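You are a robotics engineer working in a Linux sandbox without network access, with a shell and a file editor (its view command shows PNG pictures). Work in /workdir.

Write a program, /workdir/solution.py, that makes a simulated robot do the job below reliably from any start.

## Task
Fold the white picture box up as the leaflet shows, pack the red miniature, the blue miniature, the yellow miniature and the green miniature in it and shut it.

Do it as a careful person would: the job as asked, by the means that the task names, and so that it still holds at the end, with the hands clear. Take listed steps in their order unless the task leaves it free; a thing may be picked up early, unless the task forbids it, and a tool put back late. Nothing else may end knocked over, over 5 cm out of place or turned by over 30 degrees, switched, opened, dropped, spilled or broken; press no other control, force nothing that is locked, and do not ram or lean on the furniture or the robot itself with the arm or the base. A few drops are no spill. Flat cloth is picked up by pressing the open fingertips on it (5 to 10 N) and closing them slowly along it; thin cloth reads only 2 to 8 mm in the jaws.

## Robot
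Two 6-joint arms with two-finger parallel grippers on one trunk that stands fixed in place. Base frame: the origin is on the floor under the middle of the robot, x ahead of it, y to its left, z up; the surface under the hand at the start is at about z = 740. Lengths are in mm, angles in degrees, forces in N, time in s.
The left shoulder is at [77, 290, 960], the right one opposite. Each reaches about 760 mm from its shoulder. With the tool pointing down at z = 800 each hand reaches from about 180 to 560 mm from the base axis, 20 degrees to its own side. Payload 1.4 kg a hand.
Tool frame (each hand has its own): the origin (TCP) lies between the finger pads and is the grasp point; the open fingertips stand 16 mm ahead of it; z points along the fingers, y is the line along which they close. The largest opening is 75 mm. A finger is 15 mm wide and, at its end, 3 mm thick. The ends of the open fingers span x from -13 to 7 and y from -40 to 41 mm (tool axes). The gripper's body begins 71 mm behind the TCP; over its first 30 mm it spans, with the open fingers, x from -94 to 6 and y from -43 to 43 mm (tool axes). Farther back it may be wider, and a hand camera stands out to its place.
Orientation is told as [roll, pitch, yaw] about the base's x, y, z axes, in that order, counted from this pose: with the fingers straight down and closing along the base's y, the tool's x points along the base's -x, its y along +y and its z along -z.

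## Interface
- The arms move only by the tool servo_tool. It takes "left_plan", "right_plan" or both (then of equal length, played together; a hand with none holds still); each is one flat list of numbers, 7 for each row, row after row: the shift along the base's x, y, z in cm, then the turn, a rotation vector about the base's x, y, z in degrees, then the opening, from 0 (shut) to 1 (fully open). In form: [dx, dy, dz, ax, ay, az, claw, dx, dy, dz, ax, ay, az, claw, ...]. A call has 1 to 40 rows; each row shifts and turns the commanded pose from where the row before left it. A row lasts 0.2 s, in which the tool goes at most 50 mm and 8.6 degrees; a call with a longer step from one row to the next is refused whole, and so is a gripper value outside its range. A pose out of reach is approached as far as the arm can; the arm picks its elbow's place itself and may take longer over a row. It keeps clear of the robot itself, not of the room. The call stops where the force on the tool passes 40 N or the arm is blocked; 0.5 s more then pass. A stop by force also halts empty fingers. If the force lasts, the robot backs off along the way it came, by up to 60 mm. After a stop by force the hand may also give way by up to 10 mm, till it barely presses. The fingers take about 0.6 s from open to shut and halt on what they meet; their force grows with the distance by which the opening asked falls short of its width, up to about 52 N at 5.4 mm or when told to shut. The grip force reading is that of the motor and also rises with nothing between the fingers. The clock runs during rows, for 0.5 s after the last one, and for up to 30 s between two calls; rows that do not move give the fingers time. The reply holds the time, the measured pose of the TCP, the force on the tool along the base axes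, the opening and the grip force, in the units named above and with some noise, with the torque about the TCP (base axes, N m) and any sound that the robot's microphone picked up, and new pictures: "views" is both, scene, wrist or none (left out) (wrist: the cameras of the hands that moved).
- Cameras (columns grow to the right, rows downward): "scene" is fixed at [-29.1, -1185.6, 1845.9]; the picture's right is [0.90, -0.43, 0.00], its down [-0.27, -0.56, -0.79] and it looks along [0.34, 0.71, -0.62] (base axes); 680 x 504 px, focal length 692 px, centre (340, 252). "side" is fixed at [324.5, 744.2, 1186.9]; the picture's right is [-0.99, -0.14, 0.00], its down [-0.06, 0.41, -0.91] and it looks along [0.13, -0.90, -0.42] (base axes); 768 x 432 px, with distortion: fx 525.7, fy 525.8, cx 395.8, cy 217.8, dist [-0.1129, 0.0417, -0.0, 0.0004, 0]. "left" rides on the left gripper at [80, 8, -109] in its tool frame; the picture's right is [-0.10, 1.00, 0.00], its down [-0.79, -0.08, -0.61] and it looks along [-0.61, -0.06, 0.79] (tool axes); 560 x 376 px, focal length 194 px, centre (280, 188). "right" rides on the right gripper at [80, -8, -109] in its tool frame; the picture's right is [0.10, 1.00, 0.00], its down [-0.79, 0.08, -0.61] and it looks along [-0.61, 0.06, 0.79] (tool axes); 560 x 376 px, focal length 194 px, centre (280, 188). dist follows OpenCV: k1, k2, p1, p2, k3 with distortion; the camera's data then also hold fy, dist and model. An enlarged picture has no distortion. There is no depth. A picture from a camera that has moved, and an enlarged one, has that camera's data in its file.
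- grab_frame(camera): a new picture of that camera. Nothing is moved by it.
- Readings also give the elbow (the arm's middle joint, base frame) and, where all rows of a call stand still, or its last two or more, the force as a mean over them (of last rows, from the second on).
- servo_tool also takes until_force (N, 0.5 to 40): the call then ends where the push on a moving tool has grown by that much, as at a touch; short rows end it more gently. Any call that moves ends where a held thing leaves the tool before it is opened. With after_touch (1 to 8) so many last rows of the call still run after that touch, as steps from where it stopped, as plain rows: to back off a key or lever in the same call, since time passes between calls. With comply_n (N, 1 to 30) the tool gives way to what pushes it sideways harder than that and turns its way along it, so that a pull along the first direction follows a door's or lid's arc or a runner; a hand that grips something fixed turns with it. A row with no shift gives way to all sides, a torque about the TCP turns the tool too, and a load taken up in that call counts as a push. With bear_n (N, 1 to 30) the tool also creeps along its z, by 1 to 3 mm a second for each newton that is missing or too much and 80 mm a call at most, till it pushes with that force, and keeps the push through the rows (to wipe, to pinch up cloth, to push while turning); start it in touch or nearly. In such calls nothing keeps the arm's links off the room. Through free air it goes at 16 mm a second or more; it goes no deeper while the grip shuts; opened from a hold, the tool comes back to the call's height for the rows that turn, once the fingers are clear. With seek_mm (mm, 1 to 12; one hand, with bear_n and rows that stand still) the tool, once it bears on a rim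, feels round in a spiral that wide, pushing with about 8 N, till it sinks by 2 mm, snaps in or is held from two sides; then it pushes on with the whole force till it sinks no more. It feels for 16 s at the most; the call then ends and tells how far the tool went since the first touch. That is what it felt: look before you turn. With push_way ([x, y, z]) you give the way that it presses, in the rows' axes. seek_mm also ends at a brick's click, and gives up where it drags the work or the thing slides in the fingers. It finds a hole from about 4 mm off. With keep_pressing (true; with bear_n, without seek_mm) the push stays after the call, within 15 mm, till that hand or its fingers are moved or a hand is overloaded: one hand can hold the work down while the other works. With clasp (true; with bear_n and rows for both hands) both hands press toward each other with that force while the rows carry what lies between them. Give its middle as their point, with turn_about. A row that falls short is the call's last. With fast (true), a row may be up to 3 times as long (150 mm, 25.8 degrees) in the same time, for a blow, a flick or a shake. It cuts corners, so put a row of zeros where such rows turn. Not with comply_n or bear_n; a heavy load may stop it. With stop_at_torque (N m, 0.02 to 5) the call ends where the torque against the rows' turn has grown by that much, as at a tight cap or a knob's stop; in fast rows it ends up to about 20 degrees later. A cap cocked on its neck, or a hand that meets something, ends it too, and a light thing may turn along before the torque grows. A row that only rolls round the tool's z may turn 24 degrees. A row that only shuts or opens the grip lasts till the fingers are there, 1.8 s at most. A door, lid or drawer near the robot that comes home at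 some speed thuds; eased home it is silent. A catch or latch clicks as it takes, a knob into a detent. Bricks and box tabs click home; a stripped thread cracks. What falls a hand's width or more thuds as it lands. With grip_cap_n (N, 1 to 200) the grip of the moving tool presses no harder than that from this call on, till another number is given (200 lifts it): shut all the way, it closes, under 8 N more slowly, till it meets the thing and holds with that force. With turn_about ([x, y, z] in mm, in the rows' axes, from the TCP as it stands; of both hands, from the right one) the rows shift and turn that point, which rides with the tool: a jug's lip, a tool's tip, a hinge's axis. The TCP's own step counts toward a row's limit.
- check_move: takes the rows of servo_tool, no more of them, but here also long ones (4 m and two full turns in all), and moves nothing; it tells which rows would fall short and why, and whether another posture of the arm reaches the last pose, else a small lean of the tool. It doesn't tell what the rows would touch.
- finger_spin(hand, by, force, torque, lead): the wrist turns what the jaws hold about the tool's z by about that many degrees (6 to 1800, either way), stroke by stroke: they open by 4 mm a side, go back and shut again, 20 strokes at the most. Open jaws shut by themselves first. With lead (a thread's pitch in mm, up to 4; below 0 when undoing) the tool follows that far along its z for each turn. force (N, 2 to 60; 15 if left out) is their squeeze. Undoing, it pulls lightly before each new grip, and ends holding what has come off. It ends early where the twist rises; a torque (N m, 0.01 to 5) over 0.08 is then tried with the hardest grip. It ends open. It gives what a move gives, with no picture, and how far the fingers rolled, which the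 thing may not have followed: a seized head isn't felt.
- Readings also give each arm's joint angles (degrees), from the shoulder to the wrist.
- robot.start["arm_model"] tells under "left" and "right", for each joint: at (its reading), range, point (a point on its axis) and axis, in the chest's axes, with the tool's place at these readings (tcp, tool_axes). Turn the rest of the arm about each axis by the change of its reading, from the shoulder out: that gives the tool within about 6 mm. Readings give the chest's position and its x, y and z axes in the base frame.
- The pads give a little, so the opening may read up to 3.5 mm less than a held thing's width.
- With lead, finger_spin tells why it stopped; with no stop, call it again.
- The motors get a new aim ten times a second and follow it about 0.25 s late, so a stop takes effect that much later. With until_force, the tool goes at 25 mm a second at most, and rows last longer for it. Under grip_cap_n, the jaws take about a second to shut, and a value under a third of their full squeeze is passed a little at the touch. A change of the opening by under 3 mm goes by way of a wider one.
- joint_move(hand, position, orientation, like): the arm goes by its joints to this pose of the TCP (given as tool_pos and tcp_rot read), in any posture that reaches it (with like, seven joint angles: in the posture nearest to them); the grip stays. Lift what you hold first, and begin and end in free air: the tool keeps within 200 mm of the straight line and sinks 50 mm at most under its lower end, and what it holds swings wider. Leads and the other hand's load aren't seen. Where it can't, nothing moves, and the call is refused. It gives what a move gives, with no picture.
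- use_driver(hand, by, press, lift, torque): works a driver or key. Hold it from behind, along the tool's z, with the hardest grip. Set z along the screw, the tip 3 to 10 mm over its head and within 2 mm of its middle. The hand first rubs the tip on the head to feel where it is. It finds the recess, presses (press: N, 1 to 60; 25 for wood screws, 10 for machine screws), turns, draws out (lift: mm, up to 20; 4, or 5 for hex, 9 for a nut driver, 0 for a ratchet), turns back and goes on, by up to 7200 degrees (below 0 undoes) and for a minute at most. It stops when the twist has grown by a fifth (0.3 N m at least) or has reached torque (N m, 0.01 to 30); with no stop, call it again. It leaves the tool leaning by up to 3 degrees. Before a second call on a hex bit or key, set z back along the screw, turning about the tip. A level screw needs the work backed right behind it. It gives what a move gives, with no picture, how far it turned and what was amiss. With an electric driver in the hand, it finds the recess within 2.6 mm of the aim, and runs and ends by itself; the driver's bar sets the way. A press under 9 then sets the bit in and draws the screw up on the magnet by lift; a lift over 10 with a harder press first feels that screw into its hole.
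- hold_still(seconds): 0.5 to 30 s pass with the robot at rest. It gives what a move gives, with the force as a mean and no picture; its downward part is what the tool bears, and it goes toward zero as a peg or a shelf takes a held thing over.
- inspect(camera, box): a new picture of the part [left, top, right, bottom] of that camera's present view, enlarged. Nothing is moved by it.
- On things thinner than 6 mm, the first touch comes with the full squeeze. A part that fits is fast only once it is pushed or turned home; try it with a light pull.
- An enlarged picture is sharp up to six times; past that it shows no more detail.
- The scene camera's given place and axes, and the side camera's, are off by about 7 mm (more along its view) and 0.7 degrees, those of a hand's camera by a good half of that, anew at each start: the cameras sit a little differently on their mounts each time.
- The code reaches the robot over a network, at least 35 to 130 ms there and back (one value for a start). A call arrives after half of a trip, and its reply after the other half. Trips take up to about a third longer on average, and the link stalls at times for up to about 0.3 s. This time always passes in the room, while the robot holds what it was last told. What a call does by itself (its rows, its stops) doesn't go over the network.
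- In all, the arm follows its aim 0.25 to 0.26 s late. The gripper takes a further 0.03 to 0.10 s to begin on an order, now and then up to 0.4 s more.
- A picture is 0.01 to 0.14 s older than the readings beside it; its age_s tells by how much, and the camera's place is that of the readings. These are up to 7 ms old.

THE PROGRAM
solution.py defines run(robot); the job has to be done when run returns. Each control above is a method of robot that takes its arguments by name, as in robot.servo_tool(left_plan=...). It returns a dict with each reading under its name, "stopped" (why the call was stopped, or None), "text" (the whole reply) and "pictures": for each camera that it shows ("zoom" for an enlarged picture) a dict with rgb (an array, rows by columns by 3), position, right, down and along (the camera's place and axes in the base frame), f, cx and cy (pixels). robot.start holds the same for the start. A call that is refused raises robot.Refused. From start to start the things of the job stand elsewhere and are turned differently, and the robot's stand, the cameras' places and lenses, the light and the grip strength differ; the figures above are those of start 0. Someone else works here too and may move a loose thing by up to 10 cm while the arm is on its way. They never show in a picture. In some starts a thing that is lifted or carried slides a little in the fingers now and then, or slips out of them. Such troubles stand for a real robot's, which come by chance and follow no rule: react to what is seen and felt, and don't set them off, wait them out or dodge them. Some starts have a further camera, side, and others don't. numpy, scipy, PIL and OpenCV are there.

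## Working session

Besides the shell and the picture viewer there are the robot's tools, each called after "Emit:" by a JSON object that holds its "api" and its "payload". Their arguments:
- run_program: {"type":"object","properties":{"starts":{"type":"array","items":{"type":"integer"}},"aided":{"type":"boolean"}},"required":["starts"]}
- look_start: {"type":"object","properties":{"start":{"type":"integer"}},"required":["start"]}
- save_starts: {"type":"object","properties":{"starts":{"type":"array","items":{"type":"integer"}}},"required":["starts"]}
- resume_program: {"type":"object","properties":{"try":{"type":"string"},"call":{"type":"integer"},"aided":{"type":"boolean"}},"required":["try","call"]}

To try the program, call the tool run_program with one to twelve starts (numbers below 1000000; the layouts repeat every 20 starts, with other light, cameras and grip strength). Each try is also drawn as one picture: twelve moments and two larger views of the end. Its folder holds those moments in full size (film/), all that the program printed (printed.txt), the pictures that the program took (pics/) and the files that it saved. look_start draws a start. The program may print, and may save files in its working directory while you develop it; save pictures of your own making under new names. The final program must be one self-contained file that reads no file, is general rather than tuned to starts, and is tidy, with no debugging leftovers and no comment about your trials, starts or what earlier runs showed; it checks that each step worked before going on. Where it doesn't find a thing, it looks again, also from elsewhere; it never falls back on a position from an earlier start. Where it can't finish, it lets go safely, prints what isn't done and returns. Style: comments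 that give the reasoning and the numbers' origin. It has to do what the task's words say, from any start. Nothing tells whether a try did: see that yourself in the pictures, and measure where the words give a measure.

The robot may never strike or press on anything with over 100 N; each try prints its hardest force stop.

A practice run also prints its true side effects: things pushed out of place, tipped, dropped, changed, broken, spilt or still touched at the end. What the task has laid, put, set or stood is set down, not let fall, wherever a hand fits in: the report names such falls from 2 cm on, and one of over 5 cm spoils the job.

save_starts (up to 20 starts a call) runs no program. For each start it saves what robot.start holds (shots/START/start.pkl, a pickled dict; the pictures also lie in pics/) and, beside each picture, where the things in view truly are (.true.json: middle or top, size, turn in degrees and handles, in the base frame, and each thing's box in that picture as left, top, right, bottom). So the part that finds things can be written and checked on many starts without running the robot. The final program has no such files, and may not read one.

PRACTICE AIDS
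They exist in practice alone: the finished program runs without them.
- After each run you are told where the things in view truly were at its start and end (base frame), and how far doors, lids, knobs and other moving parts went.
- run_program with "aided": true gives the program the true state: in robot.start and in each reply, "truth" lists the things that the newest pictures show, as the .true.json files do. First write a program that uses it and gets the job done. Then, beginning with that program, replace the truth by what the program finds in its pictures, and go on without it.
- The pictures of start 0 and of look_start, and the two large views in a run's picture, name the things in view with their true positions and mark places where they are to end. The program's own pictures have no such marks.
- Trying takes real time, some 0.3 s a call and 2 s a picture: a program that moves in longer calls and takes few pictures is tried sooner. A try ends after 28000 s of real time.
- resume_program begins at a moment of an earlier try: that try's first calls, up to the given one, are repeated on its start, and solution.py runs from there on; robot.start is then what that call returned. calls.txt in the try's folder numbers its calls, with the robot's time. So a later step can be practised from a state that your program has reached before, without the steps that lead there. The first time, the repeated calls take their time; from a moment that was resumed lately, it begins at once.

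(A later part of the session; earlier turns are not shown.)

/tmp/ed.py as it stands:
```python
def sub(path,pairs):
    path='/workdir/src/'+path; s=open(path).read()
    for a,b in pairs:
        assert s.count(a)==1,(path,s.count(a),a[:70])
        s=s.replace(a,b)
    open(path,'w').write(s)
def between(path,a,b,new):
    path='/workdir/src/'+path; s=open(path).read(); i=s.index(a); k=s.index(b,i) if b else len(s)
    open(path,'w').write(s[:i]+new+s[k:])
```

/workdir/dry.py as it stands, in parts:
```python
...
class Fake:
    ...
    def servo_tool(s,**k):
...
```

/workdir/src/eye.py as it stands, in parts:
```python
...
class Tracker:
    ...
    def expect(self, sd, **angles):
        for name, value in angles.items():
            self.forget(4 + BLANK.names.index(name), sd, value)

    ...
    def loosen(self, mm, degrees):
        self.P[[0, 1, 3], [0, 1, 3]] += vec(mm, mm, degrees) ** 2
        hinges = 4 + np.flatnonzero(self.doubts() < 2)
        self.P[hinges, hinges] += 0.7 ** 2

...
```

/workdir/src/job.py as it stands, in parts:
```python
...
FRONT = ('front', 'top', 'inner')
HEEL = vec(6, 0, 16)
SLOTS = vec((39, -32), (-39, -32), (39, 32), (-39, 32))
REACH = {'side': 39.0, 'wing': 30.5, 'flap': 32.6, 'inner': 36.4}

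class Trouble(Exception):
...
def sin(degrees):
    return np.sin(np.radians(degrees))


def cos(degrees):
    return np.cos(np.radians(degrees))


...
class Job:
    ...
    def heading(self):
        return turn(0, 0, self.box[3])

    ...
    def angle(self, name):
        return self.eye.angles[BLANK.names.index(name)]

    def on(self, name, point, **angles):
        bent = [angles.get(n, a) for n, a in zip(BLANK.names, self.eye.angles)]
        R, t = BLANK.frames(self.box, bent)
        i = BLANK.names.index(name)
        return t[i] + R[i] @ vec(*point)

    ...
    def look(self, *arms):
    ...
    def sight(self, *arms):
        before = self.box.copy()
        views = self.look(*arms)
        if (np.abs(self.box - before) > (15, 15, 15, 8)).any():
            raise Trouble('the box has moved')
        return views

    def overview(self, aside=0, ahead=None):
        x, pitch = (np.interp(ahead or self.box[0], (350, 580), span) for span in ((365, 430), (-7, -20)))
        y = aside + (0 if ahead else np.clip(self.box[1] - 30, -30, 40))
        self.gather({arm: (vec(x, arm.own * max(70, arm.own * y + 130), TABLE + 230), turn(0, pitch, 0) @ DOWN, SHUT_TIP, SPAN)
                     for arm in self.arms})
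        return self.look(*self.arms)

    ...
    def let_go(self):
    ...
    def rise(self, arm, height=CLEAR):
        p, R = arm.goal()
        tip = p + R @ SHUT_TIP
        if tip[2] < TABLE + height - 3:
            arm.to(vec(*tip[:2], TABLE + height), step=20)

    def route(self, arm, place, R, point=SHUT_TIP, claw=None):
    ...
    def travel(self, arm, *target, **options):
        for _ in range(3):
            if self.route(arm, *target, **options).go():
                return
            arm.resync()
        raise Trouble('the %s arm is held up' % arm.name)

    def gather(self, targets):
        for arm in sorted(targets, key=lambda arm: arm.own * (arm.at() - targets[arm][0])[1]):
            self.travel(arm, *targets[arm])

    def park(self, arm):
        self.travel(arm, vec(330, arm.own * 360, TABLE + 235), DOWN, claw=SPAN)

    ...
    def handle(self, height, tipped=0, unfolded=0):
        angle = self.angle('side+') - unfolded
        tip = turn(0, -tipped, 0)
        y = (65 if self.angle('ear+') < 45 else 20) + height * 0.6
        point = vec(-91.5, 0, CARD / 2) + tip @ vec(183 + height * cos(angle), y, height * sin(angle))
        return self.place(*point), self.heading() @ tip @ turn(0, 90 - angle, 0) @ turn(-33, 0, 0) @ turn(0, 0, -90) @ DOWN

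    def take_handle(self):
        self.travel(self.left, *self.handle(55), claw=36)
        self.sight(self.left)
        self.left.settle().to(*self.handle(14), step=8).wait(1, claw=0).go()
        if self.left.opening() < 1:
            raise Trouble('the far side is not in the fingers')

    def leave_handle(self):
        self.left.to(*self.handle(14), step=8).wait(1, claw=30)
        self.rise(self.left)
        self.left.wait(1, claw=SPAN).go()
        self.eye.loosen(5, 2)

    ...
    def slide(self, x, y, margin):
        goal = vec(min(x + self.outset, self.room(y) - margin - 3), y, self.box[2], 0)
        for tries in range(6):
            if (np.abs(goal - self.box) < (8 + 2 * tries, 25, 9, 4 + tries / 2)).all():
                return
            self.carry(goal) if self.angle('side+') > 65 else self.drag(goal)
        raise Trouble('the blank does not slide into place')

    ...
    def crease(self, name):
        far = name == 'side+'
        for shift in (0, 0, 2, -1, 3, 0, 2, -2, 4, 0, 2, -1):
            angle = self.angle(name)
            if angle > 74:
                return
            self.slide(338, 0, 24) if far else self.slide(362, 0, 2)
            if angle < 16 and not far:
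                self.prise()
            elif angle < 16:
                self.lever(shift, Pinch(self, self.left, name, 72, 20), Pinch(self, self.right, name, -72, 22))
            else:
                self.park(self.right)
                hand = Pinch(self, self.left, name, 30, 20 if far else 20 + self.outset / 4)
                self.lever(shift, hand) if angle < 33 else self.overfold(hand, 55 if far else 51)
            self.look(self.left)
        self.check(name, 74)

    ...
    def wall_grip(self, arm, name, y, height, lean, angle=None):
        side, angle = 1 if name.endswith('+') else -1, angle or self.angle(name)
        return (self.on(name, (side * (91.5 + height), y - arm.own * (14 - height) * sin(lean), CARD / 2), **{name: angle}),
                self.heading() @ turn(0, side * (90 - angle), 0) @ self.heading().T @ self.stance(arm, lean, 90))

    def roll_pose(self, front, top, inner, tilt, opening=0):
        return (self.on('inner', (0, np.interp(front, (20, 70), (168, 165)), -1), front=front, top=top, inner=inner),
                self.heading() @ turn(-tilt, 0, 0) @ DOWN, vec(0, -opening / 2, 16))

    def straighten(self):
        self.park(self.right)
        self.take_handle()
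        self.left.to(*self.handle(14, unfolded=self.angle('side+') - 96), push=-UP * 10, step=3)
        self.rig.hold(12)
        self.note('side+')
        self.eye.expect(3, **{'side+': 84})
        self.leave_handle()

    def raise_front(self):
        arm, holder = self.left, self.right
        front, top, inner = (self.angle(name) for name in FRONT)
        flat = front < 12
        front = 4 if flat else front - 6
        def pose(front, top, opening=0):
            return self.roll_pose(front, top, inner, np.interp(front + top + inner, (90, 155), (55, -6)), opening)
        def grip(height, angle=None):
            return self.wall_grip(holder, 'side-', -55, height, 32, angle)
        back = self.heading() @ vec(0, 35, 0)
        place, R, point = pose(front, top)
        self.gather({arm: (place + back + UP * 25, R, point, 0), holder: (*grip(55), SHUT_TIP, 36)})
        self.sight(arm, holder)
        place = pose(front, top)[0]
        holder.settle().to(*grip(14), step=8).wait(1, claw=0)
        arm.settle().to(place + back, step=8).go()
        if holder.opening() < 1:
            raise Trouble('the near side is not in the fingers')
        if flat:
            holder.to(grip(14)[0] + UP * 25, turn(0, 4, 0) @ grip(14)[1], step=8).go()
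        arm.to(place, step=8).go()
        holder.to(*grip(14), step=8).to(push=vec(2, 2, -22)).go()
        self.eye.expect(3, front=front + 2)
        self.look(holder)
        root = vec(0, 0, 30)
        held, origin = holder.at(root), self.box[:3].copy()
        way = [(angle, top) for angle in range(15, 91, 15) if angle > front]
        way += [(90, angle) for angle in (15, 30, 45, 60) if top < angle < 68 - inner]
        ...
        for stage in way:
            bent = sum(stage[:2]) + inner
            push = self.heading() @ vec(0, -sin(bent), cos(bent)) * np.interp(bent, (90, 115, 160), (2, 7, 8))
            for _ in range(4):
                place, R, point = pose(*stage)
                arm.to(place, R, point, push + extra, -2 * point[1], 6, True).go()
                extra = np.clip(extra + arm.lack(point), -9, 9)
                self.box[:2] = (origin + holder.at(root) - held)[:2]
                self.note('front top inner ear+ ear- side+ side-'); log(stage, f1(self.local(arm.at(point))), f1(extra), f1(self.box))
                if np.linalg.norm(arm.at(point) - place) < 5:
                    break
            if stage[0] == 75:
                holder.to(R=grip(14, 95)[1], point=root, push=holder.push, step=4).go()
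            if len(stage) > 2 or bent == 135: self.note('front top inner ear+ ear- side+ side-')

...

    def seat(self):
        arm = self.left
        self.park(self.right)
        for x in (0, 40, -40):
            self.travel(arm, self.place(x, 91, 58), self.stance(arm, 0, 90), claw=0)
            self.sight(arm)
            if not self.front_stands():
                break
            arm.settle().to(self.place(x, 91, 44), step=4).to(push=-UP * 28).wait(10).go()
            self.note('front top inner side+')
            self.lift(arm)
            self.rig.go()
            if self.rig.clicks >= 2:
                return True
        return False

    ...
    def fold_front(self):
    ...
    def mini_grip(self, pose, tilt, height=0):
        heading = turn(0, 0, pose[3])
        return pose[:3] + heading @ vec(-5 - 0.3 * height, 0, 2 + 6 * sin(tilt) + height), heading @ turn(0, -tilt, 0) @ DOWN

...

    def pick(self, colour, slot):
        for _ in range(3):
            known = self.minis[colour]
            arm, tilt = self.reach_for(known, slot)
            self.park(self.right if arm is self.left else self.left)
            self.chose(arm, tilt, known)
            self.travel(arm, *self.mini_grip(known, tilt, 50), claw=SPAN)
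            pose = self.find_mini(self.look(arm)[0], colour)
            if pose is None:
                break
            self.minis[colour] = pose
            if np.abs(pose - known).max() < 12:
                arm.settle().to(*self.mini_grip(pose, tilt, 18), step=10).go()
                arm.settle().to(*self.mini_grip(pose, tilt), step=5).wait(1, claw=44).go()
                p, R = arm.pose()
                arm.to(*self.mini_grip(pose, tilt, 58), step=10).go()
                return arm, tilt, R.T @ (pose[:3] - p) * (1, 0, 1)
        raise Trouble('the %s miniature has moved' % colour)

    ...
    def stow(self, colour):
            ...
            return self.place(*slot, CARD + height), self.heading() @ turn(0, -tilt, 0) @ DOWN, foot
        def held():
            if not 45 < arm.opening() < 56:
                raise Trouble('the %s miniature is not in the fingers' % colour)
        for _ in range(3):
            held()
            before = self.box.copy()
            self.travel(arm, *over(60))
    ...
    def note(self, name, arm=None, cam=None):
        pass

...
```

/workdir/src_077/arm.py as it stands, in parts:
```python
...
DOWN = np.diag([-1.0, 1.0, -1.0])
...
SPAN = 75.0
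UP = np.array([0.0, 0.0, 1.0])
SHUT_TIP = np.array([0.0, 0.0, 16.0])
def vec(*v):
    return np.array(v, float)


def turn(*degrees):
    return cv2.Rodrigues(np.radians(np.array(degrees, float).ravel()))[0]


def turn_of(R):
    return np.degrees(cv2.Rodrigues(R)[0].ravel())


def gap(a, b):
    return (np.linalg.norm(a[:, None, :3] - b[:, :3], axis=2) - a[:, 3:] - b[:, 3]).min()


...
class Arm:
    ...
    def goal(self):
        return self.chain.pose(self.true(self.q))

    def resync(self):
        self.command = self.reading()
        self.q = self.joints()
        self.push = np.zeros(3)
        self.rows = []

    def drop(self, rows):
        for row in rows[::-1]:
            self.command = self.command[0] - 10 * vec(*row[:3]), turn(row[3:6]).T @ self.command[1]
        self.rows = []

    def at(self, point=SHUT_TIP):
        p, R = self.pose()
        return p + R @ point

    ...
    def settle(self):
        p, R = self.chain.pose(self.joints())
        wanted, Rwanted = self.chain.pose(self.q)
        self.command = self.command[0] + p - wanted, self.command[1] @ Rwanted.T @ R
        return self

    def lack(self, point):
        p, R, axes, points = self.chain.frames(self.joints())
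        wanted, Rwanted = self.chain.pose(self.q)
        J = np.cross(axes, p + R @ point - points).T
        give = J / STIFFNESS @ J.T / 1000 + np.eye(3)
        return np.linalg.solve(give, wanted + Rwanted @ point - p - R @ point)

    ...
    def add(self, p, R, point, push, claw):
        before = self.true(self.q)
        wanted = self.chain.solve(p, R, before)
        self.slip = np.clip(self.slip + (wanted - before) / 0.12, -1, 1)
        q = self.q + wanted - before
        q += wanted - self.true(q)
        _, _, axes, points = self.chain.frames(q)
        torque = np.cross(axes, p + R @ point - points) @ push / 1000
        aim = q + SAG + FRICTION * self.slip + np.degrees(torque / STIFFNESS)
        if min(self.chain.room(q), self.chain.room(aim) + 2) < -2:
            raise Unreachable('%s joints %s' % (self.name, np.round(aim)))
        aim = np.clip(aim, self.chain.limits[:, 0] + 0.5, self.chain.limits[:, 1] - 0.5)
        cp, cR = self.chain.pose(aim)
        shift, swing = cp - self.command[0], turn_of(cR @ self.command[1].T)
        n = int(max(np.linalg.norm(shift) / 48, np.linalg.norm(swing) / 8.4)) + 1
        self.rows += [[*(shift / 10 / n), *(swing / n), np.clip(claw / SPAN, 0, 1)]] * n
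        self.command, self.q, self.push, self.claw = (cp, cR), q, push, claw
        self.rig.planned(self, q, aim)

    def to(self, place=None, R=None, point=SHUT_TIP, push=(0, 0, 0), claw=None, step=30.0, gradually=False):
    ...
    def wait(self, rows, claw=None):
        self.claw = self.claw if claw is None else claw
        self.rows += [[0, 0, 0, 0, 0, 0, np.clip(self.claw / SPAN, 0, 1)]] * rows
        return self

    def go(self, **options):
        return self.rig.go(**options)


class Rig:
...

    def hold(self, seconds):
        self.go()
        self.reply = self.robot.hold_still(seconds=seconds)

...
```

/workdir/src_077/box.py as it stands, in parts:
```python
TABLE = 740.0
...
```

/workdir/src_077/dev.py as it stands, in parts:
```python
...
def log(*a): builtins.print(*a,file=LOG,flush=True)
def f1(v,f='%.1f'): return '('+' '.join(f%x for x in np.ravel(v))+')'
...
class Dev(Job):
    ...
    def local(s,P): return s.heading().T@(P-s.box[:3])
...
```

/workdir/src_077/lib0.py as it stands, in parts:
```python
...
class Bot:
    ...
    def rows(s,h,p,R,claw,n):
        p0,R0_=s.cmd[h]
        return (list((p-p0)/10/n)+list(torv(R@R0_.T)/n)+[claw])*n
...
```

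```bash
cd /workdir && cat /tmp/h.py /tmp/ed.py src/x.py dry.py dryall
```

```text
import pickle,sys,os,numpy as np,runpy
os.makedirs('/tmp/dry',exist_ok=True); os.chdir('/tmp/dry')
src=''.join(open('/workdir/src/%s.py'%n).read() for n in('arm','box','eye','find','job'))
exec(src)
np.set_printoptions(precision=1,suppress=True,linewidth=160)
class Rb:
    def __init__(s,n=4): s.start=pickle.load(open('/workdir/shots/%d/start.pkl'%n,'rb'))
def job(x=345,y=0,n=4):
    j=Job(Rb(n)); j.box[:]=x,y,740,0; return j
def cq(a): return a.chain.solve(*a.command,a.q)
def cloud(R,t,names=None):
    P=[];N=[]
    for i,n in enumerate(BLANK.names):
        if names and n not in names: continue
        o=BLANK.outline[i]; lo,hi=o.min(0),o.max(0)
        g=np.array([(x,y) for x in np.linspace(lo[0]+.1,hi[0]-.1,int((hi[0]-lo[0])/4)+2) for y in np.linspace(lo[1]+.1,hi[1]-.1,int((hi[1]-lo[1])/4)+2)])
        g=g[BLANK.covers(i,g)]; P.append(np.c_[g,np.full(len(g),1.4)]@R[i].T+t[i]); N+=[n]*len(g)
    return np.vstack(P),np.array(N)
def near(balls,P,N,skip=()):
    d=np.linalg.norm(balls[:,None,:3]-P,axis=2)-balls[:,3:]
    d[list(skip)]=999
    i,k=np.unravel_index(d.argmin(),d.shape); return '%.0f(b%d,%s)'%(d[i,k],i,N[k])
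def angs(**k): return np.array([k.get(n.replace('+','P').replace('-','M'),k.get(n.rstrip('+-'),0)) for n in BLANK.names],float)
import glob
def load(run):
    d=sorted(glob.glob('/workdir/runs/%s*'%run))[-1]; recs=pickle.load(open(d+'/rec.pkl','rb'))
    st=pickle.load(open(sorted(glob.glob(d+'/ck_*.pkl'))[0],'rb'))['start']
    class R: start=st
    return Job(R),recs
def shots_of(j,r,after=True):
    e=j.eye; e.x[:],e.P[:]=r['before'][:2]
    for a,q in zip((j.left,j.right),r['before'][2]): e.seen_at[a]=q
    if after: e.x[:]=r['x']
    out=[]
    for rgb,free,name,q,slip,f,c in r['shots']:
        a=getattr(j,name); a.slip=slip; v=View(dict(rgb=rgb,position=[0,0,0],right=[1,0,0],down=[0,1,0],along=[0,0,1],f=f,cx=c[0]+.5,cy=c[1]+.5)); v.free=free; e.aim(v,a,q); out.append((v,a,q))
    return out

def sub(path,pairs):
    path='/workdir/src/'+path; s=open(path).read()
    for a,b in pairs:
        assert s.count(a)==1,(path,s.count(a),a[:70])
        s=s.replace(a,b)
    open(path,'w').write(s)
def between(path,a,b,new):
    path='/workdir/src/'+path; s=open(path).read(); i=s.index(a); k=s.index(b,i) if b else len(s)
    open(path,'w').write(s[:i]+new+s[k:])

def _tour(s):
    for x in (290,350,400,450):
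        for y in (-100,0,200):
            s.box[:2]=x,y
            for aside in (0,110,-110):
                for ahead in (None,580):
                    try: s.overview(aside,ahead)
                    except Unreachable as e: log('TROUBLE',x,y,aside,ahead,e)
Dev.tour=_tour
def only_raise(s):
    s.slide(362, 0, 2); s.straighten(); s.raise_front()
Dev.only_raise=only_raise
"""offline reach check: python3 dry.py START  (a robot that just follows its rows)"""
import pickle,sys,runpy,os,io,contextlib,numpy as np
from scipy.spatial.transform import Rotation as Rot
st=pickle.load(open(f'/workdir/shots/{sys.argv[1]}/start.pkl','rb'))
import geo; st["truth"]=list(geo.truth(int(sys.argv[1])).values())
os.makedirs('/tmp/dry',exist_ok=True); os.chdir('/tmp/dry')
m=runpy.run_path('/workdir/solution.py')
D=np.diag([-1.,1,-1])
class Fake:
    class Refused(Exception): pass
    def __init__(s):
        s.start=st; s.r=dict(st); s.r['pictures']=dict(st['pictures'],zoom=st['pictures']['scene']); s.r['text']='click'
        s.ch={h:m['Chain'](st['arm_model'][h],np.array([0,0,960.])) for h in('left','right')}
    def servo_tool(s,**k):
        r=dict(s.r)
        for h in('left','right'):
            if h+'_plan' not in k: continue
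            p=np.array(r[h+'_tool_pos']);R=Rot.from_euler('xyz',r[h+'_tcp_rot'],degrees=True).as_matrix()@D
            q=np.array(r[h+'_joint angles'])[[0,1,3,4,5,6]]
            for row in np.reshape(k[h+'_plan'],(-1,7)):
                p=p+row[:3]*10; R=m['turn'](row[3:6])@R; q=s.ch[h].solve(p,R,q)
            r[h+'_tool_pos']=p.tolist(); r[h+'_tcp_rot']=Rot.from_matrix(R@D).as_euler('xyz',degrees=True).tolist(); r[h+'_joint angles']=np.insert(q,2,0).tolist(); r[h+'_opening']=row[6]*75+3*(row[6]<.6); r[h+'_grasp_force']=15*(row[6]<.55)
        s.r=r; return r
    def __getattr__(s,n): return lambda **k:s.r
with contextlib.redirect_stdout(io.StringIO()): m['run'](Fake())
print('dry ok')
#!/bin/bash
cd /workdir; for n in ${@:-$(seq 0 19)}; do python3 dry.py $n >/dev/null 2>&1 || echo "$n failed"; grep -E "TROUBLE|CRASH|ROUTE|WARN|GAVE|  at " /tmp/dry/log.txt | grep -v -E "gap.*'lever'|armcard.*fold_flap|stand.*grip_edge.* 15[5-9]" | uniq | cut -c1-150 | sed "s/^/$n: /" | head -7; echo -n "$n:" $(grep PICK /tmp/dry/log.txt | cut -c8- | sed "s/eft//;s/ight//") " | "; done
```

```bash
cd /workdir && cat runs/*/log.txt runs/*/printed.txt 2>/dev/null | grep -a -i -E "OOR|out of reach" | grep -a -v TROUBLE | sed 's/^ *>> [0-9]* //; s/[0-9.]\+/N/g; s/left\|right/H/g' | cut -c1-210 | sort | uniq -c | sort -rn | head -20
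```

```text
     57 H hand OOR: row N (row N: the arm would meet the robot's body; short by N mm and N degrees)
     20 H hand OOR: row N (row N: the arm would meet the other arm; short by N mm and N degrees)
      5   >> H hand out of reach, approached as far as the arm can: row N (row N: the arm would meet the robot's body; short by N mm and N degrees)
      4 H hand out of reach, approached as far as the arm can: row N (row N: the arm would meet the robot's body; short by N mm an
      4   >> H hand out of reach, approached as far as the arm can: row N (row N: the arm would meet the other arm; short by N mm and N degrees)
      3 H hand out of reach, approached as far as the arm can: row N (row N: the arm would meet
      2 H hand out of reach, approached as far as the arm can: row N (row N: the arm would mee
      2 H hand OOR: row N (row N: joint N at its end (N is at the shoulder); short by N mm and N degrees)
      1 H hand out of reach, approached as far as the arm can: row N (row N: the arm would meet the robot's body; short by N mm and
      1 H hand out of reach, approached as far as the arm can: row N (row N: the arm would meet the robot's body; short by N mm a
      1 H hand out of reach, approached as far as the arm can: row N (row N: the arm would meet the other arm; short by N mm and N 
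      1 H hand out of reach, approached as far as the arm can: row N (row N: the arm would meet the other arm; short by N mm and N
      1 H hand out of reach, approached as far as the arm can: row N (row N: the arm would meet the other arm; short by N mm and 
      1 H hand out of reach, approached as far as the arm can: row N (row N: the arm can't take
      1 H hand out of reach, approached as far as the arm can: row N (row N: joint N at its end (N is at the shoulder); short by N
      1 H hand OOR: row N (row N: the arm can't take that pose from this posture; short by N mm and N degrees)
      1   >> H hand out of reach, approached as far as the arm can: row N (row N: joint N at its end (N is at the shoulder); short by N mm and N degrees)
```

```bash
cd /workdir && cat > solution.py <<'E'
def run(robot):
    def go(rows):
        r = robot.servo_tool(right_plan=[v for row in rows for v in row])
        print(r['time'], r['right_tool_pos'], [l[-90:] for l in r['text'].split('\n') if 'reach' in l])
    go([[0, -3, -4, 0, 0, 0, 1]] * 5)
    go([[0, 0, 0, 0, 0, 0, 1]] * 2)
    for _ in range(8):
        go([[-1.5, 0, 0, 0, 0, 0, 1]])
    go([[0, 0, 0, 0, 0, 0, 1]] * 2)
    for _ in range(8):
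        go([[1.5, 0, 0, 0, 0, 0, 1]])
    go([[0, 0, 0, 0, 0, 0, 1]] * 2)
E
```

```text
(no output)
```

Emit:
{"api": "run_program", "payload": {"starts": [0], "aided": true}}

```text
start 0: the program ran to its end; ended at 17 s after 20 calls; force stops 0; side effects: none; picture: runs/079_start0/film.png
truly, at the start (base frame, mm): white picture box middle [405.0, 65.0, 741.0], turned -173.0 degrees; red miniature middle [628.0, -98.0, 754.0], turned 94.0 degrees; white picture box inside top [406.0, 64.0, 743.0], turned -173.0 degrees; blue miniature middle [626.0, -16.0, 754.0], turned 89.0 degrees; yellow miniature middle [624.0, 66.0, 754.0], turned 92.0 degrees; green miniature middle [622.0, 148.0, 754.0], turned 88.0 degrees; white picture box right front ear middle [281.0, 168.0, 741.0], turned to 0.0 degrees (shut 90.0, open 0.0); white picture box right side middle [295.0, 52.0, 741.0], turned to 0.0 degrees (shut 90.0, open 0.0); white picture box front wall middle [391.0, 181.0, 741.0], turned to -0.0 degrees (shut 90.0, open 0.0); white picture box wall top middle [388.0, 204.0, 741.0], turned to 0.0 degrees (shut 90.0, open 0.0); white picture box inner wall middle [386.0, 226.0, 741.0], turned to 0.0 degrees (shut 90.0, open 0.0); white picture box right back ear middle [310.0, -63.0, 741.0], turned to 0.0 degrees (shut 90.0, open 0.0); white picture box right lid wing middle [332.0, -175.0, 741.0], turned to 0.0 degrees (shut 90.0, open 0.0); white picture box back wall middle [420.0, -50.0, 741.0], turned to -0.0 degrees (shut 90.0, open 0.0); white picture box left front ear middle [501.0, 196.0, 741.0], turned to 0.0 degrees (shut 90.0, open 0.0); white picture box left side middle [516.0, 79.0, 741.0], turned to 0.0 degrees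 (shut 90.0, open 0.0)
truly, at the end (base frame, mm): white picture box middle [405.0, 65.0, 741.0], turned -173.0 degrees; red miniature middle [628.0, -98.0, 754.0], turned 94.0 degrees; white picture box inside top [406.0, 64.0, 743.0], turned -173.0 degrees; blue miniature middle [626.0, -16.0, 754.0], turned 89.0 degrees; yellow miniature middle [624.0, 66.0, 754.0], turned 92.0 degrees; green miniature middle [622.0, 148.0, 754.0], turned 88.0 degrees; white picture box right lid wing middle [332.0, -175.0, 741.0], turned to 0.0 degrees (shut 90.0, open 0.0); white picture box lid flap middle [446.0, -266.0, 741.0], turned to 0.0 degrees (shut 90.0, open 0.0); white picture box lid middle [433.0, -160.0, 741.0], turned to 0.0 degrees (shut 90.0, open 0.0); white picture box right back ear middle [310.0, -63.0, 741.0], turned to 0.0 degrees (shut 90.0, open 0.0); white picture box right front ear middle [281.0, 168.0, 741.0], turned to 0.0 degrees (shut 90.0, open 0.0); white picture box right side middle [295.0, 52.0, 741.0], turned to 0.0 degrees (shut 90.0, open 0.0); white picture box back wall middle [420.0, -50.0, 741.0], turned to -0.0 degrees (shut 90.0, open 0.0); white picture box left lid wing middle [535.0, -150.0, 741.0], turned to 0.0 degrees (shut 90.0, open 0.0); white picture box front wall middle [391.0, 181.0, 741.0], turned to -0.0 degrees (shut 90.0, open 0.0); white picture box wall top middle [388.0, 204.0, 741.0], turned to 0.0 degrees (shut 90.0, open 0.0)
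truly, parts that move: white picture box right front ear turns from 90 (shut) to 0 (open) degrees: 0 at the start, 0 to 0 on the way, 0 at the end; white picture box right side turns from 90 (shut) to 0 (open) degrees: 0 at the start, 0 to 0 on the way, 0 at the end; white picture box front wall turns from 90 (shut) to 0 (open) degrees: -0 at the start, -0 to -0 on the way, -0 at the end; white picture box wall top turns from 90 (shut) to 0 (open) degrees: 0 at the start, 0 to 0 on the way, 0 at the end; white picture box inner wall turns from 90 (shut) to 0 (open) degrees: 0 at the start, 0 to 0 on the way, 0 at the end; white picture box right back ear turns from 90 (shut) to 0 (open) degrees: 0 at the start, 0 to 0 on the way, 0 at the end; white picture box right lid wing turns from 90 (shut) to 0 (open) degrees: 0 at the start, 0 to 0 on the way, 0 at the end; white picture box back wall turns from 90 (shut) to 0 (open) degrees: -0 at the start, -0 to -0 on the way, -0 at the end
1.6 [258.5, -242.9, 809.6] []
2.5 [258.3, -243.1, 809.5] []
3.3 [240.9, -245.8, 806.3] []
4.1 [226.2, -245.8, 806.3] []
4.8 [211.6, -245.7, 806.6] []
5.6 [208.1, -245.1, 806.4] [" can: row 1 (row 1: the arm would meet the robot's body; short by 12.0 mm and 0.0 degrees)"]
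6.4 [208.0, -245.1, 806.4] [" can: row 1 (row 1: the arm would meet the robot's body; short by 15.0 mm and 0.0 degrees)"]
7.1 [208.0, -245.1, 806.4] [" can: row 1 (row 1: the arm would meet the robot's body; short by 15.0 mm and 0.0 degrees)"]
7.9 [207.9, -245.1, 806.4] [" can: row 1 (row 1: the arm would meet the robot's body; short by 15.0 mm and 0.0 degrees)"]
8.7 [207.9, -245.1, 806.4] [" can: row 1 (row 1: the arm would meet the robot's body; short by 15.0 mm and 0.0 degrees)"]
9.6 [207.8, -245.1, 806.4] []
10.4 [219.0, -244.0, 806.3] []
11.2 [235.8, -243.1, 807.0] []
11.9 [251.1, -243.4, 806.1] []
12.7 [266.1, -242.8, 806.2] []
13.4 [281.4, -243.3, 807.3] []
14.2 [297.0, -243.2, 806.9] []
15.0 [311.7, -242.7, 807.3] []
15.7 [327.0, -242.4, 807.6] []
16.7 [327.3, -242.4, 807.6] []
```

```bash
cd /workdir && cat $(./last 0)/printed.txt | cut -c1-170
```

```text
1.6 [258.5, -242.9, 809.6] []
2.5 [258.3, -243.1, 809.5] []
3.3 [240.9, -245.8, 806.3] []
4.1 [226.2, -245.8, 806.3] []
4.8 [211.6, -245.7, 806.6] []
5.6 [208.1, -245.1, 806.4] [" can: row 1 (row 1: the arm would meet the robot's body; short by 12.0 mm and 0.0 degrees)"]
6.4 [208.0, -245.1, 806.4] [" can: row 1 (row 1: the arm would meet the robot's body; short by 15.0 mm and 0.0 degrees)"]
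7.1 [208.0, -245.1, 806.4] [" can: row 1 (row 1: the arm would meet the robot's body; short by 15.0 mm and 0.0 degrees)"]
7.9 [207.9, -245.1, 806.4] [" can: row 1 (row 1: the arm would meet the robot's body; short by 15.0 mm and 0.0 degrees)"]
8.7 [207.9, -245.1, 806.4] [" can: row 1 (row 1: the arm would meet the robot's body; short by 15.0 mm and 0.0 degrees)"]
9.6 [207.8, -245.1, 806.4] []
10.4 [219.0, -244.0, 806.3] []
11.2 [235.8, -243.1, 807.0] []
11.9 [251.1, -243.4, 806.1] []
12.7 [266.1, -242.8, 806.2] []
13.4 [281.4, -243.3, 807.3] []
14.2 [297.0, -243.2, 806.9] []
15.0 [311.7, -242.7, 807.3] []
15.7 [327.0, -242.4, 807.6] []
16.7 [327.3, -242.4, 807.6] []
```

```bash
cd /workdir && python3 - <<'E'
exec(open('/tmp/ed.py').read())
sub('arm.py',[
("""    def drop(self, rows):
        for row in rows[::-1]:
            self.command = self.command[0] - 10 * vec(*row[:3]), turn(row[3:6]).T @ self.command[1]
        self.rows = []
""","""    def last(self):
        return self.rows[-1][:2] if self.rows else self.command

    def plan(self):
        poses, numbers = [self.command], []
        for p, R, claw in self.rows[:40]:
            share = 1 / max(1, stride(poses[-1], (p, R)))
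            poses.append(between(poses[-1], (p, R), share, share))
            (p0, R0), (p1, R1) = poses[-2:]
            numbers += [*(p1 - p0) / 10, *turn_of(R1 @ R0.T), np.clip(claw / SPAN, 0, 1)]
        return poses, [float(number) for number in numbers]

    def played(self, poses, text):
        short = re.search(self.name + r' hand out of reach(.*?)short by ([\\d.]+) mm and ([\\d.]+) degrees', text)
        self.command, self.rows = poses[-1], self.rows[len(poses) - 1:]
        if short:
            (p0, R0), (p1, R1) = poses[-2:]
            sizes = np.linalg.norm(p1 - p0), np.linalg.norm(turn_of(R1 @ R0.T))
            shares = [1 - float(missing) / max(size, float(missing), 1e-6) for missing, size in zip(short.groups()[1:], sizes)]
            self.command = between(*poses[-2:], *shares)
            away = 8 * vec('body' in short[1], self.own * ('other arm' in short[1]), 0)
            self.rows = [(p + away, R, claw) for p, R, claw in self.rows]
"""),
("""        cp, cR = self.chain.pose(aim)
        shift, swing = cp - self.command[0], turn_of(cR @ self.command[1].T)
        n = int(max(np.linalg.norm(shift) / 48, np.linalg.norm(swing) / 8.4)) + 1
        self.rows += [[*(shift / 10 / n), *(swing / n), np.clip(claw / SPAN, 0, 1)]] * n
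        self.command, self.q, self.push, self.claw = (cp, cR), q, push, claw
""","""        ends = self.last(), self.chain.pose(aim)
        n = int(stride(*ends)) + 1
        self.rows += [(*between(*ends, s, s), claw) for s in np.arange(1, n + 1) / n]
        self.q, self.push, self.claw = q, push, claw
"""),
("""        self.rows += [[0, 0, 0, 0, 0, 0, np.clip(self.claw / SPAN, 0, 1)]] * rows
""","""        self.rows += [(*self.last(), self.claw)] * rows
"""),
("""    def go(self, **options):
        return self.rig.go(**options)
""","""    def go(self):
        return self.rig.go()
"""),
("""def gap(a, b):""","""def between(a, b, shifted, turned):
    return a[0] + (b[0] - a[0]) * shifted, turn(turn_of(b[1] @ a[1].T) * turned) @ a[1]


def stride(a, b):
    return max(np.linalg.norm(b[0] - a[0]) / 48, np.linalg.norm(turn_of(b[1] @ a[1].T)) / 8.4)


def gap(a, b):"""),
("""    return np.degrees(cv2.Rodrigues(R)[0].ravel())""","""    return np.degrees(cv2.Rodrigues(R)[0].ravel())"""),
])
between('arm.py',"    def go(self, **options):\n        arms =","    def hold(self","""    def go(self):
        arms = [arm for arm in (self.left, self.right) if arm.rows]
        count = max([len(arm.rows) for arm in arms], default=0)
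        for arm in arms:
            arm.wait(count - len(arm.rows))
        while any(arm.rows for arm in arms):
            plans = {arm: arm.plan() for arm in arms}
            self.reply = self.robot.servo_tool(**{arm.name + '_plan': plans[arm][1] for arm in arms})
            text = self.reply['text']
            self.clicks += text.count('click')
            if self.reply['stopped']:
                for arm in arms:
                    arm.resync()
                return False
            short = re.search(r'out of reach.*?row (\\d+)', text)
            for arm in arms:
                arm.played(plans[arm][0][:int(short[1]) + 1 if short else None], text)
        return True

""")
sub('job.py',[
("""            if self.route(arm, *target, **options).go():
                return
""","""            if self.route(arm, *target, **options).go() and np.linalg.norm(arm.pose()[0] - arm.goal()[0]) < 30:
                return
"""),
("""                self.note('front top inner ear+ ear- side+ side-'); log(stage, f1(self.local(arm.at(point))), f1(extra), f1(self.box))
""",""),
("HEEL = vec(6, 0, 16)\n","HEEL = vec(6, 0, 16)\nROLL_X = -40\n"),
("""        self.slide(362, 0, 2)
        for arm, holder, y, pair""","""        self.slide(366, 0, 2)
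        for arm, holder, y, pair"""),
("""                arm.settle().to(*self.mini_grip(pose, tilt), step=5).wait(1, claw=44).go()
                p, R = arm.pose()
""","""                arm.settle().to(*self.mini_grip(pose, tilt), step=5).wait(1, claw=44).go()
                self.held(arm, colour)
                p, R = arm.pose()
"""),
("""        def held():
            if not 45 < arm.opening() < 56:
                raise Trouble('the %s miniature is not in the fingers' % colour)
        for _ in range(3):
            held()
""","""        for _ in range(3):
            self.held(arm, colour)
"""),
("""                break
        held()
""","""                break
        self.held(arm, colour)
"""),
("""    def pick(self, colour, slot):""","""    def held(self, arm, colour):
        if not 45 < arm.opening() < 56:
            raise Trouble('the %s miniature is not in the fingers' % colour)

    def pick(self, colour, slot):"""),
])
between('job.py',"    def roll_pose(self","    def seat(self","""    def roll_pose(self, front, top, inner, tilt, opening=0):
        return (self.on('inner', (ROLL_X, np.interp(front, (20, 70), (168, 165)), -1), front=front, top=top, inner=inner),
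                self.heading() @ turn(-tilt, 0, 0) @ DOWN, vec(0, -opening / 2, 16))

    def straighten(self):
        self.park(self.right)
        self.take_handle()
        self.left.to(*self.handle(14, unfolded=self.angle('side+') - 96), push=vec(1.2, -0.6, -10), step=3)
        self.rig.hold(12)
        self.note('side+')
        self.eye.expect(3, **{'side+': 84})
        self.leave_handle()

    def open_way(self):
        front, top, inner = (self.angle(name) for name in FRONT)
        front = 4 if front < 12 else front - 6
        def stage(front, top, opening=0):
            bent = front + top + inner
            push = vec(0, -sin(bent), cos(bent)) * np.interp(bent, (90, 115, 160), (2, 7, 8))
            return *self.roll_pose(front, top, inner, np.interp(bent, (90, 155), (55, -6)), opening), self.heading() @ push
        way = [(front, top)] + [(angle, top) for angle in range(15, 91, 15) if angle > front]
        way += [(90, angle) for angle in (15, 30, 45, 60) if top < angle < 68 - inner]
        return stage, way + [(90, 68 - inner), (90, 68 - inner, 18)]

    def curled_way(self):
        def stage(front, opening=SPAN):
            R = self.heading() @ turn(-np.interp(front, (40, 90), (55, 28)), 0, 0) @ DOWN
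            push = vec(0, -sin(front), cos(front)) * np.interp(front, (45, 90), (1, 6))
            return self.on('front', (ROLL_X, 129.5, -1), front=front), R, vec(0, opening / 2, 16), self.heading() @ push
        return stage, [(10,), (30,), (45,), (60,), (75,), (90,), (90, 43)]

    def raise_front(self, curled):
        arm, holder = self.left, self.right
        stage, (first, *way) = self.curled_way() if curled else self.open_way()
        def grip(height, angle=None):
            return self.wall_grip(holder, 'side-', -45, height, 34, angle)
        back = self.heading() @ vec(0, 35, 0)
        place, R, point, _ = stage(*first)
        self.gather({arm: (place + back + UP * 25, R, point, 2 * abs(point[1])), holder: (*grip(55), SHUT_TIP, 36)})
        self.sight(arm, holder)
        place = stage(*first)[0]
        holder.settle().to(*grip(14), step=8).wait(1, claw=0)
        arm.settle().to(place + back, point=point, step=8).go()
        if holder.opening() < 1:
            raise Trouble('the near side is not in the fingers')
        if self.angle('front') < 12 + 10 * curled:
            holder.to(grip(14)[0] + UP * 25, turn(0, 4, 0) @ grip(14)[1], step=8).go()
        arm.to(place, point=point, step=8).go()
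        holder.to(*grip(14), step=8).to(push=vec(2, 2, -22)).go()
        self.eye.expect(3, front=max(6, self.angle('front')))
        self.look(holder)
        root = vec(0, 0, 30)
        held, origin = holder.at(root), self.box[:3].copy()
        extra = np.zeros(3)
        for angles in way:
            for _ in range(4):
                place, R, point, push = stage(*angles)
                arm.to(place, R, point, push + extra, 2 * abs(point[1]), 6, True).go()
                extra = np.clip(extra + arm.lack(point), -9, 9)
                self.box[:2] = (origin + holder.at(root) - held)[:2]
                if np.linalg.norm(arm.at(point) - place) < 5:
                    break
            if angles[0] == 75:
                holder.to(R=grip(14, 95)[1], point=root, push=holder.push, step=4).go()
            if angles[0] in (45, 75) or angles in way[-2:] or angles[:2] == (90, way[0][-1]): self.note('front top inner ear+ ear- side+ side-')

    def bear_down(self, place, R, point, force, inward=0):
        arm = self.left
        for down in (force, force + 4, force + 8):
            arm.to(place, R, point, self.heading() @ vec(0, -inward, -min(down, 26)), -2 * point[1], 3, True).wait(3).go()
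            if (arm.at(point) - place)[2] < 4:
                break
        return (arm.at(point) - place)[2] < 9

    def free_near_side(self, rows):
        holder = self.right
        holder.to(step=4).wait(1, claw=24)
        self.left.wait(rows).go()
        self.rise(holder)
        holder.to(holder.at() * (1, 1, 0) + (0, -70, TABLE + 90)).go()

    def roll_inner(self, curled):
        arm = self.left
        if not curled:
            self.bear_down(*self.roll_pose(90, 90, 0, 0, 18), 22)
            self.free_near_side(15)
            self.note('front top inner ear+ ear- side+ side-')
        inward = self.heading() @ (vec(0, -5, -4) if curled else vec(0, -1.5, -8))
        for top, tilt, opening in ((68, -7, 18), (68, -7, 43), (72, 14, 43), (78, 13, 34))[3 * curled:]:
            arm.to(*self.roll_pose(90, top, 8, tilt, opening), inward, opening, 4, True).go()
        self.note('front top inner ear+ ear- side+ side-')
        for opening, tilt, force in ((31, 9, 14), (27, 4, 12), (24, 0, 11), (21, 0, 10), (18, 0, 9), (15, 0, 8), (12, 0, 8), (9, 0, 8)):
            pose = self.roll_pose(90, 90, np.degrees(np.arccos((opening - 9) / 23)), tilt, opening)
            if not (self.bear_down(*pose, force / 2, opening / 7) if curled else self.bear_down(*pose, force)):
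                self.note('front top inner ear+ ear- side+ side-')
                return False
            if opening in (27, 18): self.note('front top inner ear+ ear- side+ side-')
            if curled and opening == 15:
                self.free_near_side(1)
        return True

    def lock_tabs(self):
        arm = self.left
        def pose(rock):
            return self.place(ROLL_X, 93.5, 14), self.heading() @ turn(rock, 0, 0) @ DOWN
        for rock, down in ((12, 12), (14, 15), (16, 18)):
            arm.wait(4, claw=6).go()
            if arm.opening() < 7.3:
                return False
            for share in (0.5, 1):
                arm.to(*pose(rock * share), push=-UP * down, claw=6, step=3).wait(4).go()
            self.note('front top inner ear+ ear- side+ side-')
            arm.to(*pose(rock), step=3).go()
            arm.to(*pose(0), claw=14, step=3).go()
            if self.rig.clicks >= 2:
                break
        arm.wait(3, claw=40)
        self.rise(arm)
        self.eye.expect(2, front=90, top=77, inner=103, **{'side+': 89, 'side-': 89, 'ear+': 90, 'ear-': 90})
        self.eye.loosen(5, 2)
        return True

""")
sub('job.py',[("""            self.slide(362, 0, 2)
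            self.straighten()
            self.rig.clicks = 0
            self.raise_front()
            if not self.roll_inner():
                self.eye.expect(10, front=53, top=54, inner=15)
""","""            self.slide(366, 0, 2)
            self.straighten()
            self.rig.clicks = 0
            curled = self.angle('top') + self.angle('inner') > 80
            self.raise_front(curled)
            if not (self.roll_inner(curled) and self.lock_tabs()):
                self.eye.expect(15, front=45, top=65, inner=25)
""")])
E
cat > src/x.py <<'E'
def curl(s):
    s.eye.expect(1,front=53,top=55,inner=62); s.fold_front()
Dev.curl=curl
E
./mk 4 && ./dryall 0 5 9 10
```

```text
dry ok
    back=-0 lid=0 flap=-99? wing+=0 wing-=-99? o3.0 g15 e (3 2 -4) F (0 0 0)
    back=-0 lid=0 flap=-99? o3.0 g15 e (-13 -20 -33) F (0 0 0)
    back=-0 lid=0 flap=-99? wing+=0 wing-=-99? o3.0 g15 e (-24 -41 -51) F (0 0 0)
WARN ('gap', 'right', ('fold_far_side', 'crease', 'lever')) 20
WARN ('gap', 'left', ('fold_far_side', 'crease', 'lever', 'land')) 20
WARN ('gap', 'right', ('fold_far_side', 'crease', 'lever', 'land')) 20
WARN ('gap', 'right', ('fold_far_side', 'crease', 'lever', 'tilt')) 20
WARN ('gap', 'left', ('fold_far_side', 'crease', 'lever', 'twist')) 18
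WARN ('gap', 'right', ('fold_far_side', 'crease', 'lever', 'twist')) 18
WARN ('gap', 'left', ('fold_far_side', 'crease', 'lever', 'leave')) 19
WARN ('gap', 'right', ('fold_far_side', 'crease', 'lever', 'leave')) 22
WARN ('armcard', 'right', ('fold_flap',)) -22
0: r 30 (628 -98) r 39 (626 -16) l 33 (624 66) l 24 (622 148)  | 5: WARN ('stand', 'left', ('fold_far_side', 'crease', 'overfold')) 160
5: WARN ('stand', 'left', ('fold_ears', 'tuck', 'sweep')) 157
5: WARN ('stand', 'right', ('fold_ears', 'tuck', 'sweep')) 157
5: l 18 (540 29) r 15 (533 -53) r 6 (526 -135) r 6 (519 -216)  | 9: WARN ('stand', 'left', ('fold_far_side', 'crease', 'overfold')) 155
9: l 6 (537 141) l 12 (532 59) r 15 (526 -22) r 6 (521 -104)  | 10: WARN ('stand', 'left', ('fold_far_side', 'crease', 'overfold')) 158
10: r 9 (558 -174) r 12 (546 -93) r 18 (534 -12) l 9 (522 69)  | 
```

```bash
cd /workdir && cat > src/x.py <<'E'
def lock_tabs(s):
    if int(s.robot.start['left_tool_pos'][0]*10)%3==0 and not getattr(s,'forced',0):
        s.forced=1; log('FORCED'); arm=s.left
        arm.wait(4,claw=6).go(); s.note('front top inner'); arm.to(step=3).wait(3,claw=40); s.rise(arm)
        s.eye.expect(2, front=90, top=77, inner=103, **{'side+': 89, 'side-': 89, 'ear+': 90, 'ear-': 90}); s.eye.loosen(5, 2)
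        return True
    return Job.lock_tabs(s)
Dev.lock_tabs=lock_tabs
def retry_front(s):
    s.eye.expect(15, front=45, top=65, inner=25); s.forced=1
    s.let_go(); s.overview(); s.fold_front()
Dev.retry_front=retry_front
def curl(s):
    s.eye.expect(1,front=53,top=55,inner=62); s.fold_front()
Dev.curl=curl
E
(cat src/arm.py src/box.py src/eye.py src/find.py src/job.py src/dev.py src/x.py; echo "RESUME=None; TODO=['locate','calibrate','find_board','fold_far_side','fold_near_side','fold_ears','curl']") > solution.py; python3 dry.py 4; grep -E "WARN|TROUBLE|CRASH|ROUTE| at " /tmp/dry/log.txt | grep -v lever | cut -c1-150; sed -i 's/^GAP=45//; s/GAP=45/GAP=45/' src/dev.py; ./mk 4 | head -1; grep -E "WARN|TROUBLE|CRASH|ROUTE| at " /tmp/dry/log.txt | grep -v lever
```

```text
dry ok
dry ok
WARN ('armcard', 'right', ('fold_flap',)) -22
```

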